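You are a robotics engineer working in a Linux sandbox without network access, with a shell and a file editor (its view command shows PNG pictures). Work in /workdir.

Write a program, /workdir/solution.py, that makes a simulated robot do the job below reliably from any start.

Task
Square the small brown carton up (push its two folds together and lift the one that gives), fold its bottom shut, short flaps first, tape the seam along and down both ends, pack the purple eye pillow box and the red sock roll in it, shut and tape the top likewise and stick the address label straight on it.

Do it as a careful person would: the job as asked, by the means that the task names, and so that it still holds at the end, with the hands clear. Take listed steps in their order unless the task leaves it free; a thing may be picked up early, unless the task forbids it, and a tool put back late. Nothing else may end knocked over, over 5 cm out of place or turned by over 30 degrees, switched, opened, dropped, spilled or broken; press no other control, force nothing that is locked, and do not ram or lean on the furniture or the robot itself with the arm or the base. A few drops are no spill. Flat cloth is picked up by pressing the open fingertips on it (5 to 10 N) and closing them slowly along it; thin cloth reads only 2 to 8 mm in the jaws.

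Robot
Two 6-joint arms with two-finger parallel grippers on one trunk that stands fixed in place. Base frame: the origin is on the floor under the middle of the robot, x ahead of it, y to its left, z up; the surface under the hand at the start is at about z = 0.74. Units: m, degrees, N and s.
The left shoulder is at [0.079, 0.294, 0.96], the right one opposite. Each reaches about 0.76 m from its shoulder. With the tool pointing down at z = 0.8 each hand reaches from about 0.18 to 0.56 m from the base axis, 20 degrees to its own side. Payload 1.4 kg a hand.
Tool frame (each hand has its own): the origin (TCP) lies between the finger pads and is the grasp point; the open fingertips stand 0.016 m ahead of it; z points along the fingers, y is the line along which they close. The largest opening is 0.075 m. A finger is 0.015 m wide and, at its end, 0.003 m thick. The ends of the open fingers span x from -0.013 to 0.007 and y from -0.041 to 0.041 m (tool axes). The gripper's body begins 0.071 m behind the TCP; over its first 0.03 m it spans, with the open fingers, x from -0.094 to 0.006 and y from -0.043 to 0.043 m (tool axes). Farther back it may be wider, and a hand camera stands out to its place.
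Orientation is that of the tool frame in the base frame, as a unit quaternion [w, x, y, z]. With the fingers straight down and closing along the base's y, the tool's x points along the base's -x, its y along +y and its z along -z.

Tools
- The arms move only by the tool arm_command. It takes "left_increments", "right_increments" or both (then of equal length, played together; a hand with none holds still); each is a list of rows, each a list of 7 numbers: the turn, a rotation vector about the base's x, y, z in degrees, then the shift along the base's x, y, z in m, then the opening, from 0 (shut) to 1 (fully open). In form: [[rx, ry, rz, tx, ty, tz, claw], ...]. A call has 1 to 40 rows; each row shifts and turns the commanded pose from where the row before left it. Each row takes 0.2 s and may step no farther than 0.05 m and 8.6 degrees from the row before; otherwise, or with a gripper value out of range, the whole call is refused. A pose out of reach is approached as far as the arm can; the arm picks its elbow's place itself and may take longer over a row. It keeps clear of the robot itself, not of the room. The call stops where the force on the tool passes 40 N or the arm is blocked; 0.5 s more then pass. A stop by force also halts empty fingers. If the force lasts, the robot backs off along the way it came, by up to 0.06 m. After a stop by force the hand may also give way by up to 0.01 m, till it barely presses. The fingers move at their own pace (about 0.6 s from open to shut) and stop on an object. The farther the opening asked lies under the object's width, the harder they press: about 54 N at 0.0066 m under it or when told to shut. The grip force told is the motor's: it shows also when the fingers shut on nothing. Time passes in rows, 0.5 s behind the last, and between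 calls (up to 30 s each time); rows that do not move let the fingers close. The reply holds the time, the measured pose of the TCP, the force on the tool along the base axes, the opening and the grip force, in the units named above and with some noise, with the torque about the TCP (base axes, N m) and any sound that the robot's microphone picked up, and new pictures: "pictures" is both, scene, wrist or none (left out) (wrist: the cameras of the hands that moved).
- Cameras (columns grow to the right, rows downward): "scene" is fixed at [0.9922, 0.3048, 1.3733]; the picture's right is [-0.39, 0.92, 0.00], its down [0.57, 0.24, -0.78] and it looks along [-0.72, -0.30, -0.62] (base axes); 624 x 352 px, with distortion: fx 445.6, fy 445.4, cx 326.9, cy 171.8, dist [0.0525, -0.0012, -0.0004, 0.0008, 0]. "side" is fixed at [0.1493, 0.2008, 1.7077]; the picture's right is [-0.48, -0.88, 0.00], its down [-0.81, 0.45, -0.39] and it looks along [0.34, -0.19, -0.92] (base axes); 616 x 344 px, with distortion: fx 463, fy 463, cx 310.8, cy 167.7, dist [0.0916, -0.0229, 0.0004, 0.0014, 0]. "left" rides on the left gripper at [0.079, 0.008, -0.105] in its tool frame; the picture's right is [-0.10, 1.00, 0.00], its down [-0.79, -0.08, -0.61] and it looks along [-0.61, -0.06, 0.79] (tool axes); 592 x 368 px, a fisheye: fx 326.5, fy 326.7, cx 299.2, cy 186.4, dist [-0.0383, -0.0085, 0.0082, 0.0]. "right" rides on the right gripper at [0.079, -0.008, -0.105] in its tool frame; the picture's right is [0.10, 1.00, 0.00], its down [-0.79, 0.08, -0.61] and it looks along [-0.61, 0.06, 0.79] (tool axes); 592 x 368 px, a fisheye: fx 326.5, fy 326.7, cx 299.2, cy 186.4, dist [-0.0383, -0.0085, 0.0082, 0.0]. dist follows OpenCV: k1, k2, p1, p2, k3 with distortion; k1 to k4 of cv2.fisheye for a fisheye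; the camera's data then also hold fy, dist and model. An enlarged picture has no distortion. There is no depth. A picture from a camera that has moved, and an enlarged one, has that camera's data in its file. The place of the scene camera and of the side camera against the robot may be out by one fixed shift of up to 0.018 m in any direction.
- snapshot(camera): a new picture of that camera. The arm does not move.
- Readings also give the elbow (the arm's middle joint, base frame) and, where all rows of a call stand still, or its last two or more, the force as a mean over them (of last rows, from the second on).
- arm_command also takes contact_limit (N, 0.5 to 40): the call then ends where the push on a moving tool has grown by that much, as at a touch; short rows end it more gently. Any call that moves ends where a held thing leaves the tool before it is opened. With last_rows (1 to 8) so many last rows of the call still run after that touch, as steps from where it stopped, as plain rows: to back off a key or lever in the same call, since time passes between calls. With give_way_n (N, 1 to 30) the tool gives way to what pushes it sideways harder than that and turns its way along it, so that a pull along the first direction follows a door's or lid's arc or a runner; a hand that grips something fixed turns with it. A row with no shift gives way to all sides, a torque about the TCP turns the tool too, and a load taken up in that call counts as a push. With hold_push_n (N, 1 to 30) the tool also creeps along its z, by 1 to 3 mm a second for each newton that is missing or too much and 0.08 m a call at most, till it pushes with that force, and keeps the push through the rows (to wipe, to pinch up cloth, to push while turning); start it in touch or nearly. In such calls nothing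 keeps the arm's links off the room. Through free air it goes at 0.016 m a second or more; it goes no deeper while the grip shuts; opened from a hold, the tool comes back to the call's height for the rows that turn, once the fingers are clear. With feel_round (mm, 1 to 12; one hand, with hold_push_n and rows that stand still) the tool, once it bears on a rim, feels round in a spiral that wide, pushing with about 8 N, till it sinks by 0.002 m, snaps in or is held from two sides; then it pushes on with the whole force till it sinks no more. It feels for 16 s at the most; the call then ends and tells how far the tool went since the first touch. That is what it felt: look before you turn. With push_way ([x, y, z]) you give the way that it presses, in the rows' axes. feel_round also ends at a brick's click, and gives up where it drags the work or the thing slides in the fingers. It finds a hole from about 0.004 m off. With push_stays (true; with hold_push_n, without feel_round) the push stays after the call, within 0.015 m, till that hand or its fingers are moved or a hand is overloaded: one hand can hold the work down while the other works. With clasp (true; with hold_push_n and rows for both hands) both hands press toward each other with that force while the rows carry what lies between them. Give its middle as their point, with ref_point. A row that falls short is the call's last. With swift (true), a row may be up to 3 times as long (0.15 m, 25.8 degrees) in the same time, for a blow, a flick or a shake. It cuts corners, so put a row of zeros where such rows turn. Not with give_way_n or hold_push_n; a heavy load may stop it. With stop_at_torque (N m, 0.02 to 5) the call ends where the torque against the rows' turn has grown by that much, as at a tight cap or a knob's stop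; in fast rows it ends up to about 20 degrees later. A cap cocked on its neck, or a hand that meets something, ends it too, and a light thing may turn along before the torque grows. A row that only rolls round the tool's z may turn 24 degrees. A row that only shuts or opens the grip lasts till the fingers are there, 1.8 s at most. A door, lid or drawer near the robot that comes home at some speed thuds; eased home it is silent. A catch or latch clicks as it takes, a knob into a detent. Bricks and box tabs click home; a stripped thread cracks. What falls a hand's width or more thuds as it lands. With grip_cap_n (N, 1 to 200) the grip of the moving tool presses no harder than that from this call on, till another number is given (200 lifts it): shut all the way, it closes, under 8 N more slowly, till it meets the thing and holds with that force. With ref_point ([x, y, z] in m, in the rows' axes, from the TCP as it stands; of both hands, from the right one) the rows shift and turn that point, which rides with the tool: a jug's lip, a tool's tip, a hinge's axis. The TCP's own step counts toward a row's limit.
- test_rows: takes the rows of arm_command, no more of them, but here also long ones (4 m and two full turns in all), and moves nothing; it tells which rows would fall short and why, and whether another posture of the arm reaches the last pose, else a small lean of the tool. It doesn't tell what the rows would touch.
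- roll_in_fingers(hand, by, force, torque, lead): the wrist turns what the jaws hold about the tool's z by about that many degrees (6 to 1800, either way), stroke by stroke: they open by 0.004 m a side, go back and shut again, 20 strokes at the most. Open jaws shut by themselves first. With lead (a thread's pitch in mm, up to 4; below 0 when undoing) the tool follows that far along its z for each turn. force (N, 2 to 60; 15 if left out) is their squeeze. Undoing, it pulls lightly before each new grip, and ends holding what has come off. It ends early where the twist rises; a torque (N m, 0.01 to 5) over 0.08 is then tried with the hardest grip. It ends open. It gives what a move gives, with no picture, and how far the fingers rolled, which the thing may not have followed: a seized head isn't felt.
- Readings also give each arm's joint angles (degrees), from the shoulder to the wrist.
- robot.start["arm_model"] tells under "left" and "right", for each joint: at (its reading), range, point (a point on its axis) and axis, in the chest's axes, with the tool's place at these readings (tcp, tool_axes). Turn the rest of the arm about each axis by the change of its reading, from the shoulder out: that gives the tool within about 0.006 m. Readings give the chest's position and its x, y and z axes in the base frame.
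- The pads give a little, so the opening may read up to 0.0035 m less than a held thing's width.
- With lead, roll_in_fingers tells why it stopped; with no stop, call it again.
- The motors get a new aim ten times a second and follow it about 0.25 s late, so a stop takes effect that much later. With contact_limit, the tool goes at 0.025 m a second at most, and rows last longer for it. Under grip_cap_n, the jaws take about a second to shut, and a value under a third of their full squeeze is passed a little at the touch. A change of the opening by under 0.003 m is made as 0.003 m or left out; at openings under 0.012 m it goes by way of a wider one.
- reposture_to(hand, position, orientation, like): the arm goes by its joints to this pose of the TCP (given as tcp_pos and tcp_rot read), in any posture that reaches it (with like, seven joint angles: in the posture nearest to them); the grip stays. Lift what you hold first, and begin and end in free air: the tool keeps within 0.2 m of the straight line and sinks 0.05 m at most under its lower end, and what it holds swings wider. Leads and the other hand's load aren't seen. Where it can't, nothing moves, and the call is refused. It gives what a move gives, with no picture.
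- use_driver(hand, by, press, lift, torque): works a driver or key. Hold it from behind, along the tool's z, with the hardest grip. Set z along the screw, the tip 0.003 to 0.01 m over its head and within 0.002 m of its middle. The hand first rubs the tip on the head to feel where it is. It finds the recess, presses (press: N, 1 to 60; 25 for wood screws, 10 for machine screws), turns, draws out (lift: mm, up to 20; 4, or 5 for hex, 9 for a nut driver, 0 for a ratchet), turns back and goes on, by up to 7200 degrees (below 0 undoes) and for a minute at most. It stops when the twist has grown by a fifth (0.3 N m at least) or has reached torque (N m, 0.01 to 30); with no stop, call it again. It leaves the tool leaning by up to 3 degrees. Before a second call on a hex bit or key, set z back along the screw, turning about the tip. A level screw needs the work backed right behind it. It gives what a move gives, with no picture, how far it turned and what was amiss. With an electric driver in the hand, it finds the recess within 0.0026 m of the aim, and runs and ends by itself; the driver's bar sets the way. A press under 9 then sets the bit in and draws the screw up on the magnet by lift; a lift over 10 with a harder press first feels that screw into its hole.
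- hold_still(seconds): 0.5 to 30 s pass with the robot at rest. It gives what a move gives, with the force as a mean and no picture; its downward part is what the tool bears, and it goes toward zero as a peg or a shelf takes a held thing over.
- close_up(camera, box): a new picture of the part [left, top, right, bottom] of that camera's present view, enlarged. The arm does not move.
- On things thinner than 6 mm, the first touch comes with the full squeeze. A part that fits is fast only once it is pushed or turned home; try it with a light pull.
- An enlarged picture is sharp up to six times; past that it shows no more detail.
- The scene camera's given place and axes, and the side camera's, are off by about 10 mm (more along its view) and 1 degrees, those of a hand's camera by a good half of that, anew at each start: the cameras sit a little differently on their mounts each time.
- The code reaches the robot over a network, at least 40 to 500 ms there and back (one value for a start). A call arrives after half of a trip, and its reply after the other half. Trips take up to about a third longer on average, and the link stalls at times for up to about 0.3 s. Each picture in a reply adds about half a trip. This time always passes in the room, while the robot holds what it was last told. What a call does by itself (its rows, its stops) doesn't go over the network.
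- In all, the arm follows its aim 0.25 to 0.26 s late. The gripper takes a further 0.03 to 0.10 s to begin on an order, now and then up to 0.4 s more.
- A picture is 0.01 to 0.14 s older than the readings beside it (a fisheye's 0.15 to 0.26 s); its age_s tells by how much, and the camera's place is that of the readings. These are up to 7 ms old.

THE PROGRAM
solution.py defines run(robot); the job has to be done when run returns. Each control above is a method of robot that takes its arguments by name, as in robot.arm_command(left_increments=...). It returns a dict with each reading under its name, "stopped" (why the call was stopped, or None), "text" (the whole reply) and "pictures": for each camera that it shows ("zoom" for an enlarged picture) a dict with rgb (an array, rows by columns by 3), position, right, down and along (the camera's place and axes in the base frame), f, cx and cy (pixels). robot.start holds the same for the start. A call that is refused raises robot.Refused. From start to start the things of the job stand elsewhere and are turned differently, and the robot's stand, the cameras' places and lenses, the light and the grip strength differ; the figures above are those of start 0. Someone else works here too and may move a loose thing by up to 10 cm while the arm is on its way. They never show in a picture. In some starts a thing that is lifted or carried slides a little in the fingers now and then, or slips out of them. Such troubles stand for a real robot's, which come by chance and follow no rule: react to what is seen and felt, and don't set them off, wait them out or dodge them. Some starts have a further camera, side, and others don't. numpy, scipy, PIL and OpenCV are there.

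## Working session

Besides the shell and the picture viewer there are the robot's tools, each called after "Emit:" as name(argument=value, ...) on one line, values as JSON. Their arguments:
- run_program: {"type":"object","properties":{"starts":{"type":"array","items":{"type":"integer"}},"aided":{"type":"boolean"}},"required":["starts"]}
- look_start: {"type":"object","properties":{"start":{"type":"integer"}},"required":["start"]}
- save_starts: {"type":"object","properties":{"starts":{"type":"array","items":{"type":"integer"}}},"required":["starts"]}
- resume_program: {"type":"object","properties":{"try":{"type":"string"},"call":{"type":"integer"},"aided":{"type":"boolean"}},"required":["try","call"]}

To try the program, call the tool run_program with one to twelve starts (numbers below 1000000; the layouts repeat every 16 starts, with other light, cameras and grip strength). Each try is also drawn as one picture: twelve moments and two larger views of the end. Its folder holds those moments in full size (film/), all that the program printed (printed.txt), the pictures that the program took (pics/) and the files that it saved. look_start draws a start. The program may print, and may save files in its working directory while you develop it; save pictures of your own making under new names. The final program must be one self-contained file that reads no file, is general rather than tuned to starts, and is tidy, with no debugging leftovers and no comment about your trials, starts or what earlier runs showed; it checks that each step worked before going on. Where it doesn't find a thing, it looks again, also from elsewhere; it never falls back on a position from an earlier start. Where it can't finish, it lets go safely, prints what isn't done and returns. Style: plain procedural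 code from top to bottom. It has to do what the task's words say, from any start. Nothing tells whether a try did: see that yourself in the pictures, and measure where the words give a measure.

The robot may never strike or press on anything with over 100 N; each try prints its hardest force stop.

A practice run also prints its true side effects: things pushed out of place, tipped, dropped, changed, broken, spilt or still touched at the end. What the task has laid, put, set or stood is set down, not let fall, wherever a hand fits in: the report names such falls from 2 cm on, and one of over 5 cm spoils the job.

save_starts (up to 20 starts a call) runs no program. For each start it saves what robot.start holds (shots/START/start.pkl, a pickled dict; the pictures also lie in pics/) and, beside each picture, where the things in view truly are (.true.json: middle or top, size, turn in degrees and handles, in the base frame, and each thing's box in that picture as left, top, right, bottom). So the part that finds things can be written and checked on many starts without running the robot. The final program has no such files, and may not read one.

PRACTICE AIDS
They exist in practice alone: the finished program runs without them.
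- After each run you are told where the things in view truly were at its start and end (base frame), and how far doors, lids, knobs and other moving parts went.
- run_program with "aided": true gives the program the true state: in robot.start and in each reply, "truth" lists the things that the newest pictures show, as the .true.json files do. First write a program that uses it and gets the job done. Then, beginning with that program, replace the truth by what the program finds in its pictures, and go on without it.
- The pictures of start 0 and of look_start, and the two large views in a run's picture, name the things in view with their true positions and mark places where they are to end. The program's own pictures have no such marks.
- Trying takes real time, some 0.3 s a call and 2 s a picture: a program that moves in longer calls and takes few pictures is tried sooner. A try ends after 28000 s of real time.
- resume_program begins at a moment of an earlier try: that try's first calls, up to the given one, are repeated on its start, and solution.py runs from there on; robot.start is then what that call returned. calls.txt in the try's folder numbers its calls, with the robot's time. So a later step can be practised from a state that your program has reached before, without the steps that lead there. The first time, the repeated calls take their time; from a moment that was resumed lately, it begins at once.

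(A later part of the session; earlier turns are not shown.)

```bash
cd /workdir; cat dev/b_move.py dev/i_job.py
```

```text
# ---------------------------------------------------------------- motion
# Poses are true ones in the base frame; S["errors"] turns them into what each arm reads.

S = {}
OTHER = {"left": "right", "right": "left"}
TIP = vec(0, 0, 0.013)
STIFFNESS = vec(80, 80, 80, 10, 10, 10)
STICK = vec(0.2, 0.47, 0.38, 0.45, 0.35, 0.35)
MOST_LEAD = vec(6, 6, 6, 14, 14, 10)
TRUNK = [(pose(np.eye(3), (0.02, 0, 0.845)), vec(0.14, 0.42, 0.03)), (pose(np.eye(3), (-0.02, 0, 1.1)), vec(0.04, 0.04, 0.4))]


class Trouble(Exception):
    pass


def begin(robot):
    S.clear()
    S.update(robot=robot, reply=robot.start, claw={h: 1.0 for h in SIGN}, load={h: None for h in SIGN}, held={h: None for h in SIGN},
             errors={h: np.zeros(18) for h in SIGN}, things={}, items={}, heard=[], astray=set(), looking=set(), brown={},
             goal={}, told={}, lead={}, drag={}, push={}, weight={h: (TIP, np.zeros(3)) for h in SIGN})
    take_stock(SIGN)


def stand(hand, errors):
    shoulder = pose(np.eye(3), (0.06, 0.3 * SIGN[hand], 0.96))
    return shoulder @ pose(rot(np.radians(errors[6:9])), errors[9:12] / 1000) @ inv(shoulder)


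def true_links(hand, q, errors=None):
    errors = S["errors"][hand] if errors is None else errors
    return stand(hand, errors) @ np.array(links(hand, q + errors[:6]))


def joints(hand, T):
    """The joint readings at which the tool truly is at T, and their margin to the limits."""
    errors = S["errors"][hand]
    q = joints_for(hand, inv(stand(hand, errors)) @ T)
    return q[0] - errors[:6], min(q[1] + 8, np.min(q[0] - errors[:6] - LOW), np.min(HIGH - q[0] + errors[:6]))


def tool(hand):
    return true_links(hand, joints_for(hand, read_pose(S["reply"], hand))[0])[-1]


def at_tip(R, p, point=TIP):
    return pose(R, np.asarray(p, float) - R @ point)


def shifted(T, d):
    return pose(T[:3, :3], T[:3, 3] + np.asarray(d, float))


def backed(T, d):
    return shifted(T, -d * T[:3, 2])


def raised(hand, T, rise):
    """The pose with the fingertips higher by rise, pitched as little as the arm's reach asks."""
    across = np.cross(EZ, T[:3, 3] - (0.06, 0.3 * SIGN[hand], 0))
    ways = [at_tip(turn(across, pitch) @ T[:3, :3], apply(T, TIP) + rise * EZ) for pitch in (0, -3, 3, -6, 6, -10, 10, -15, 15)]
    return max(ways, key=lambda W: min(joints(hand, W)[1], 6))


def between(A, B, t):
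    R = rot(unrot(B[:3, :3] @ A[:3, :3].T) * t) @ A[:3, :3]
    return pose(R, A[:3, 3] + t * (B[:3, 3] - A[:3, 3]))


def gap(A, B):
    return np.linalg.norm(B[:3, 3] - A[:3, 3]), math.degrees(np.linalg.norm(unrot(B[:3, :3] @ A[:3, :3].T)))


def levers(hand, q, point):
    """For each joint, the degrees that it gives to a force at a point of the tool and to a torque."""
    frames = np.array(links(hand, q))
    axes = frames[range(6), :3, (2, 1, 1, 1, 2, 0)] * vec(-SIGN[hand], 1, 1, 1, SIGN[hand], -SIGN[hand])[:, None]
    return np.degrees(np.c_[np.cross(axes, apply(frames[6], point) - frames[:6, :3, 3]), axes] / STIFFNESS[:, None])


def strain(hand, q):
    """How far the joints' aims must run ahead for the hand to bear its load and give its push."""
    return sum((levers(hand, q, point)[:, :3] @ force for point, force in (S["weight"][hand], S["push"][hand]) if force.any()), np.zeros(6))


def mend(hands, gain=1.0):
    """Lets the joints' aims run ahead by what the soft joints trail, leaving a push as strong as it is."""
    for h in hands:
        (point, force), goal, now = S["push"][h], S["goal"][h], tool(h)
        way = force / max(np.linalg.norm(force), 1e-9)
        trail = joints(h, shifted(goal, way * ((apply(now, point) - apply(goal, point)) @ way)))[0] - joints(h, now)[0]
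        S["lead"][h] = np.clip(S["lead"][h] + gain * trail, -MOST_LEAD, MOST_LEAD)


def anchor(hand):
    """Takes the place where the hand has come to rest as its goal; its aim stays."""
    S["lead"][hand] = S["lead"][hand] + joints(hand, S["goal"][hand])[0] - joints(hand, tool(hand))[0]
    S["goal"][hand] = tool(hand)


def push(hand, force=(0, 0, 0), point=TIP):
    S["push"][hand] = (point, np.array(force, float))


def relax(hands):
    for hand in hands:
        S["lead"][hand] = np.zeros(6)
        push(hand)


def move(paths, claw=None, step=0.02, wait=0, **options):
    """Leads the hands through their lists of poses together."""
    paths = {h: (list(p) if isinstance(p, list) else [p]) for h, p in paths.items()}
    for h, c in (claw or {}).items():
        S["claw"][h] = float(np.clip(c, 0, 1))
        paths.setdefault(h, [S["goal"][h]])
    S["looking"] -= set(paths)
    track = {h: [S["goal"][h]] for h in paths}
    for k in range(max(len(p) for p in paths.values())):
        legs = {h: (track[h][-1], p[min(k, len(p) - 1)]) for h, p in paths.items()}
        gaps = [gap(*leg) for leg in legs.values()]
        n = max(1, math.ceil(max(max(d / step, a / min(7.5, 300 * step)) for d, a in gaps) - 1e-6))
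        for h, leg in legs.items():
            track[h] += [between(*leg, (i + 1) / n) for i in range(n)]
    told = {}
    for h, poses in track.items():
        if joints(h, poses[-1])[1] < min(-2, joints(h, poses[0])[1] - 1):
            raise Trouble(f"the {h} arm does not reach")
        angles = np.array([q + strain(h, q) for q in (joints(h, T)[0] for T in poses)]) + S["lead"][h]
        fading = np.clip(1 - np.arange(len(poses)) / min(len(poses) - 1, 4), 0, 1)
        angles += fading[:, None] * (joints_for(h, S["told"][h])[0] - STICK * S["drag"][h] - angles[0])
        told[h] = [S["told"][h]]
        for last, q in zip(angles, angles[1:]):
            S["drag"][h] = np.clip(S["drag"][h] + (q - last) / 0.2, -1, 1)
            told[h].append(links(h, np.clip(q + STICK * S["drag"][h], LOW + 1, HIGH - 1))[-1])
    stopped = play(told, wait, options)
    if stopped:
        take_stock(SIGN)
        S["astray"] |= set(SIGN)
        raise Trouble("a move was " + stopped[:100])
    S["goal"].update({h: poses[-1] for h, poses in track.items()})
    S["told"].update({h: poses[-1] for h, poses in told.items()})


def play(told, wait, options):
    """Sends the arms' aims as rows, going on past a row that falls a little short and where only the card slid off a finger.

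    Returns why it stopped, or None.
    """
    rows, legs = {h: [] for h in told}, []
    for k, ends in enumerate(zip(*(zip(poses, poses[1:]) for poses in told.values())), 1):
        n = math.ceil(max(max(d / 0.048, a / 8.4, 0.5) for d, a in (gap(A, B) for A, B in ends)))
        legs += [k] * n
        for h, (A, B) in zip(told, ends):
            rows[h] += [(np.r_[np.degrees(unrot(B[:3, :3] @ A[:3, :3].T)), B[:3, 3] - A[:3, 3]] / n).round(7).tolist() + [S["claw"][h]]] * n
    rows, legs = {h: r + [[0.0] * 6 + [S["claw"][h]]] * wait for h, r in rows.items()}, legs + legs[-1:] * wait
    k, missed = 0, 0.0
    while k < len(legs):
        S["reply"] = S["robot"].arm_command(**{h + "_increments": r[k:k + 40] for h, r in rows.items()}, **options)
        text, stopped = S["reply"]["text"], S["reply"]["stopped"]
        S["heard"] += re.findall(r"rip|snap|thud", text.partition("heard")[2])
        if stopped and ("left the tool" not in stopped or any(S["held"][h] and h + " hand" in stopped for h in told)):
            return stopped
        if stopped:
            row = re.search(r"row (\d+)", stopped)
            leg = legs[min(k + (int(row[1]) if row else 40), len(legs)) - 1]
            rest = {h: poses[leg:] for h, poses in told.items()}
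            resting = [S["told"][OTHER[h]] for h in told for _ in rest[h]]
            return play({h: [read_pose(S["reply"], h)] + rest.get(h, resting) for h in SIGN}, wait, options)
        short = re.search(r"out of reach.*?row (\d+).*?short by ([\d.]+) m", text)
        if short:
            S["astray"] |= set(told)
            missed += float(short[2]) + 0.003
            if missed > 0.05:
                return "out of reach"
        k += int(short[1]) if short else 40
    return None


def realign(hand):
    """In free air, sets the arm's aim anew after rows that fell short."""
    position, orientation = S["told"][hand][:3, 3], np.roll(Rotation.from_matrix(S["told"][hand][:3, :3]).as_quat(), 1)
    try:
        S["reply"] = S["robot"].reposture_to(hand=hand, position=position.tolist(), orientation=orientation.tolist(),
                                             like=list(S["reply"][hand + "_joint angles"]))
        S["astray"].discard(hand)
    except S["robot"].Refused:
        pass


def take_stock(hands):
    relax(hands)
    S["goal"].update({h: tool(h) for h in hands})
    S["drag"].update({h: np.zeros(6) for h in hands})
    S["told"].update({h: read_pose(S["reply"], h) for h in hands})


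def settle(targets, tries=3, tolerance=0.002):
    """In free air, takes out what the soft joints leave between the aim and the tool."""
    for _ in range(tries):
        off = {h: T for h, T in targets.items() if max(gap(tool(h), T)[0] / tolerance, gap(tool(h), T)[1] / 1.5) > 1}
        if not off:
            break
        mend(off)
        move(off)


def hand_balls(width):
    """Balls (x, y, z, radius) that cover a hand, in its tool frame."""
    balls = [(-0.044, 0, -0.12, 0.036), (-0.044, 0, -0.165, 0.042), (0.088, 0, -0.12, 0.018),
             (0.055, 0, -0.124, 0.012), (0.025, 0, -0.127, 0.012), (0, 0, -0.128, 0.012)]
    for s in (-1, 1):
        y = s * width / 2
        balls += [(-0.001, y + s * 0.002, 0.009, 0.006), (-0.005, y + s * 0.003, -0.006, 0.01),
                  (-0.011, y + s * 0.005, -0.025, 0.015), (-0.008, y + s * 0.01, -0.05, 0.016),
                  (-0.036, y + s * 0.01, -0.05, 0.016)]
        balls += [(x, s * max(width / 2 + 0.012, 0.029), -0.08, 0.022) for x in (-0.008, -0.044, -0.08)]
    return np.array(balls)


def arm_balls(hand, q, loaded=True):
    frames = true_links(hand, q)
    balls = hand_balls(0.075 * S["claw"][hand])
    if loaded and S["load"][hand] is not None:
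        balls = np.vstack([balls, S["load"][hand]])
    parts = [(frames[6], balls),
             (frames[3], np.array([(0, 0, 0, 0.042), (0.03, 0, 0.04, 0.035), (0.074, 0, 0.045, 0.038)])),
             (frames[2], np.array([(0, 0, 0, 0.05)] + [(x, 0, 0.06, 0.04) for x in (0.02, 0.08, 0.14, 0.2)])),
             (frames[1], np.array([(0, 0, z, 0.045) for z in (0.07, 0.135, 0.2)]))]
    return np.vstack([np.column_stack([apply(T, b[:, :3]), b[:, 3]]) for T, b in parts])


def arm_at(hand, T):
    return arm_balls(hand, joints(hand, T)[0])


def aim_at(hand, T, force, point=TIP):
    """The arm's balls where its motors aim while it gives a force; it is these that the robot keeps apart."""
    q = joints(hand, T)[0]
    return arm_balls(hand, q + levers(hand, q, point)[:, :3] @ force, loaded=False)


def apart(a, b):
    """The least distance between two sets of balls."""
    return (np.linalg.norm(a[:, None, :3] - b[None, :, :3], axis=2) - a[:, None, 3] - b[None, :, 3]).min()


def room(balls, slabs):
    """The least distance between balls and slabs."""
    T, half = np.array([s[0] for s in slabs]), np.array([s[1] for s in slabs])
    d = np.abs(np.einsum("sbi,sij->sbj", balls[None, :, :3] - T[:, None, :3, 3], T[:, :3, :3])) - half[:, None]
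    return (np.linalg.norm(np.maximum(d, 0), axis=2) + np.minimum(d.max(2), 0) - balls[:, 3]).min()


def clearance(hand, q, skip=(), other=None):
    """How far an arm keeps from the table, the things on it, the robot's plate and the other arm."""
    balls = arm_balls(hand, q)
    slabs = list(TRUNK)
    slabs += [s for name, thing in S["things"].items() if name not in skip for s in thing]
    least = room(balls[:-3], slabs)
    if "table" not in skip:
        least = min(least, (balls[:, 2] - balls[:, 3]).min() - TABLE)
    if "arm" not in skip:
        least = min(least, apart(balls, arm_at(OTHER[hand], S["goal"][OTHER[hand]]) if other is None else other) - 0.02)
    return least


def route(hand, T, skip=(), spare=0.025):
    """Poses that lead the hand by its joints to T, clear of everything; None where there is no way."""
    a, b = joints(hand, S["goal"][hand])[0], joints(hand, T)[0]
    a, b = np.clip(a, LOW + 1.5, HIGH - 1.5), np.clip(b, LOW + 1.5, HIGH - 1.5)
    other = arm_at(OTHER[hand], S["goal"][OTHER[hand]])
    weight = vec(1, 1, 0.9, 0.5, 0.4, 0.25)
    ends = [(q, clearance(hand, q, skip, other) - 0.002) for q in (a, b)]

    def free(q):
        need = min([spare] + [c + 0.0012 * np.linalg.norm((q - e) * weight) for e, c in ends])
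        return clearance(hand, q, skip, other) >= need

    def line(p, q):
        n = max(1, math.ceil(np.linalg.norm((q - p) * weight) / 2.5))
        return [p + (q - p) * (k + 1) / n for k in range(n)]

    def open_line(p, q):
        points = line(p, q)
        return all(free(x) for k in (4, 2, 1, 3, 0) for x in points[k::5])

    way = [a, b]
    if not open_line(a, b):
        chance = np.random.default_rng(0)
        trees = [[(a, None)], [(b, None)]]
        for k in range(1500):
            side = k % 2
            centre = (a, b, (a + b) / 2 - (0, 25, 10, 0, 0, 0))[chance.integers(3)]
            q = np.clip(centre + chance.normal(size=6) * chance.uniform(3, 30) / weight ** 0.7, LOW + 5, HIGH - 5)
            q[2] = max(q[2], 35)
            near = [min(t, key=lambda node: np.linalg.norm((node[0] - q) * weight)) for t in trees]
            if not free(q) or not open_line(near[side][0], q):
                continue
            trees[side].append((q, near[side]))
            if open_line(q, near[1 - side][0]):
                way = [q]
                while near[0]:
                    way, near[0] = [near[0][0]] + way, near[0][1]
                while near[1]:
                    way, near[1] = way + [near[1][0]], near[1][1]
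                break
        else:
            return None
        for _ in range(25):
            i, j = sorted(chance.uniform(0, len(way) - 1, 2))
            p, q = (way[int(t)] + (way[int(t) + 1] - way[int(t)]) * (t % 1) for t in (i, j))
            if int(i) != int(j) and open_line(p, q):
                way = way[:int(i) + 1] + [p, q] + way[int(j) + 1:]
    points = [x for p, q in zip(way, way[1:]) for x in line(p, q)]
    poses, last = [], S["goal"][hand]
    for P, following in zip(*(lambda c: (c, c[1:]))([true_links(hand, q)[-1] for q in points])):
        d, angle = gap(last, following)
        if d > 0.04 or angle > 7.4:
            poses.append(P)
            last = P
    return poses + [T]


def travel(hand, T, claw=None, skip=(), step=0.04, exact=False):
    """Takes the hand to T through free air; the other one, if it has only been looking, makes way."""
    other = OTHER[hand]
    if other in S["looking"] and apart(arm_at(hand, T), arm_at(other, S["goal"][other])) < 0.045:
        S["looking"].clear()
        travel(other, rest_pose(other))
    if claw is not None:
        S["claw"][hand], claw = max(claw, S["claw"][hand]), {hand: claw}
    poses = route(hand, T, skip) or route(hand, T, skip, 0.008)
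    if poses is None:
        raise Trouble(f"the {hand} arm finds no clear way")
    relax([hand])
    move({hand: poses}, claw, step)
    if hand in S["astray"] or gap(tool(hand), T)[0] > 0.025 or gap(tool(hand), T)[1] > 7:
        print("  realign", hand, hand in S["astray"], np.round(gap(tool(hand), T), 3))  # dev
        realign(hand)
    settle({hand: T}, *((3, 0.002) if exact else (1, 0.012)))


# ---------------------------------------------------------------- the job

def plan_bench():
    """Chooses where the carton is squared, shut and packed: on the table, before the leaflet, and where the arms do best."""
    x, T = float(np.clip(S["mat"][0] - 0.08, 0.425, 0.465)), S["carton"]["T"]
    nearer = min(x, S["mat"][0] + 0.015)
    S["places"] = dict(standing=(nearer, -0.125, 42), bottom=(nearer, -0.135, 44), rolling=(nearer, -0.03, 0),
                       packing=(nearer, 0.01, 42), top=(x, -0.135, 43.5))
    here, best = (*middle()[:2], heading(T)), (-1, None)
    loose = {name: S["things"].pop(name) for name in ("gun", "sock", "box")}
    places = itertools.product(np.clip(S["mat"][0] + vec(-0.025, -0.005), 0.36, 0.48), (-0.05, -0.09, -0.13), (20, 10, 0))
    for place in [here] * int(here[1] < -0.02) + list(places):
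        cost = 0.1 * (place is not here) - place[1]
        if 0.55 - cost > best[0]:
            note_carton(flat_pose(*place), 90)
            rating = min(wall_way(S["carton"]["T"], hand, lean)[0] for hand, lean in (("left", 0.7), ("right", 1)))
            rating = min(rating, plan_stand_up([((42, nearer, -0.125), 0)])[0], 0.55)
            best = max(best, (rating - cost, place), key=lambda b: b[0])
    S["things"].update(loose)
    note_carton(T, 2)
    print("bench", round(best[0], 2), np.round(best[1], 3), best[1] is here)  # dev
    if best[1] is None:
        raise Trouble("there is no room to work on the carton")
    S["places"]["flat"] = best[1]


def room_needed():
    """Slabs round where the carton will stand and pass, and round the hands that will square it."""
    needed = [(on_table(*place), vec(0.08, 0.115, 0.25)) for name, place in S["places"].items() if name != "flat"]
    if S["carton"]["skew"] < 25:
        needed += [(T, vec(0.127, 0.185, 0.03)) for T in places_between(footing(), on_table(*S["places"]["flat"]))]
        claws = dict(S["claw"])
        S["claw"].update(left=0.0, right=0.0)
        for hand, lean, radius in (("left", 0.7, 0.012), ("right", 1, 0.166)):
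            balls = arm_at(hand, wall_way(flat_pose(*S["places"]["flat"]), hand, lean)[1](0, radius))
            needed += [(pose(np.eye(3), ball[:3]), np.full(3, 0.75 * ball[3])) for ball in balls]
        S["claw"] = claws
    return needed


def clear_bench(least=0.25):
    """Lays the gun ready for the grip that tapes, and moves what lies where the carton will be worked on."""
    for name in ("gun", "sock", "box"):
        if name in S["things"] and spot_rating(name, S["items"][name], room_needed()) < least:
            place = free_spot(name, room_needed())
            if place is not None:
                carry(name, place)


def prepare():
    calibrate()
    survey()
    S.setdefault("home", S["items"]["gun"])
    plan_bench()


def open_carton():
    """Squares the carton up and stands it with its bottom end upward."""
    if S["carton"]["skew"] < 25:
        see_carton()
        bring(*S["places"]["flat"], near=0.02, straight=4)
    if abs(S["carton"]["T"][2, 2]) < 0.5:
        if abs(S["carton"]["skew"] - 90) > 6:
            square_up()
        stand_up(*S["places"]["standing"], loose=True)


def put_gun_back():
    """Lays the gun where it was found, sliding the carton out of the way where need be."""
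    def free():
        others = [slab for name in ("sock", "box", "carton") for slab in S["things"].get(name, [])]
        return min(room(balls_at("gun", S["home"]), others) / 0.02, best_grip("gun", [S["home"]])[0] + 0.3)

    for _ in range(3):
        far, turned = gap(locate("gun"), S["home"])
        if far < 0.025 and turned < 15:
            return
        print("home free", round(free(), 2))  # dev
        if abs(S["carton"]["T"][2, 2]) > 0.5:
            bring(*S["places"]["packing"], near=0.04, straight=15, suits=lambda: free() > 0.4)
        if free() < 0:
            raise Trouble("something lies in the gun's place")
        carry("gun", S["home"])
    raise Trouble("the gun is not back in its place")


def withdraw():
    for hand in SIGN:
        travel(hand, rest_pose(hand))


def let_go():
    """Lifts both hands out of whatever they touch, sets down what they hold, and finds what they have lost."""
    relax(SIGN)
    S["goal"] = {hand: tool(hand) for hand in SIGN}
    for hand in SIGN:
        if not S["held"][hand] and S["load"][hand] is None and S["reply"][hand + "_grip_width"] < 0.06:
            move({}, {hand: S["reply"][hand + "_grip_width"] / 0.075 + 0.1}, wait=3, grip_cap_n=200)
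        for back, up in ((0.015, 0.005), (0.015, 0.015)) + ((0, 0.025),) * 6:
            T = raised(hand, backed(S["goal"][hand], back), up)
            if (tip(hand)[2] < (1.01 if "carton" not in S else carton_corners(S["carton"]["T"])[:, 2].max() + 0.08)
                    and joints(hand, T)[1] > 2 and clearance(hand, joints(hand, T)[0], ("carton", "table", *HANDS)) > -0.01):
                move({hand: T}, step=0.01)
    if "carton" in S and abs(S["carton"]["T"][2, 2]) > 0.5:
        S["things"]["carton"][12:] = [(shifted(seam(), FLAP / 2 * EZ), vec(LENGTH, WIDTH, FLAP) / 2)]
    for hand in SIGN:
        name = S["held"][hand] and S["held"][hand][0]
        if name and holds(name):
            put(name, S["items"][name])
        elif name:
            unload(hand)
            if name == "gun" or S["carton"]["T"][2, 2] < 0.5 or not lies_inside(name):
                search([name])
    withdraw()


STEPS = [("finding the things", prepare), ("making room", clear_bench), ("squaring the carton up", open_carton),
         ("folding the bottom shut", shut_end), ("taping the bottom", tape_end), ("turning the carton over", turn_over),
         ("packing the box", lambda: pack("box")), ("packing the sock roll", lambda: pack("sock")),
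         ("folding the top shut", shut_end), ("taping the top", tape_end), ("sticking the label on", stick_label),
         ("putting the gun back", put_gun_back)]


def attempt(step, tries):
    """Does a step, letting go and starting it anew where it goes wrong; returns what went wrong last, or None."""
    for k in range(tries):
        try:
            if k:
                let_go()
            return step()
        except (Trouble, S["robot"].Refused, ValueError, TypeError, IndexError) as trouble:
            why = str(trouble)
            tell_trouble(trouble)  # dev
    return why


def run(robot):
    begin(robot)
    for n, (_, step) in enumerate(STEPS):
        why = attempt(step, 5)
        if why:
            print(f"Not done, as {why}: {', '.join(what for what, _ in STEPS[n:])}.")
            if attempt(let_go, 2) is None and "home" in S:
                attempt(put_gun_back, 1)
            break
    if attempt(withdraw, 3):
        print("Not done: taking the hands away.")
```

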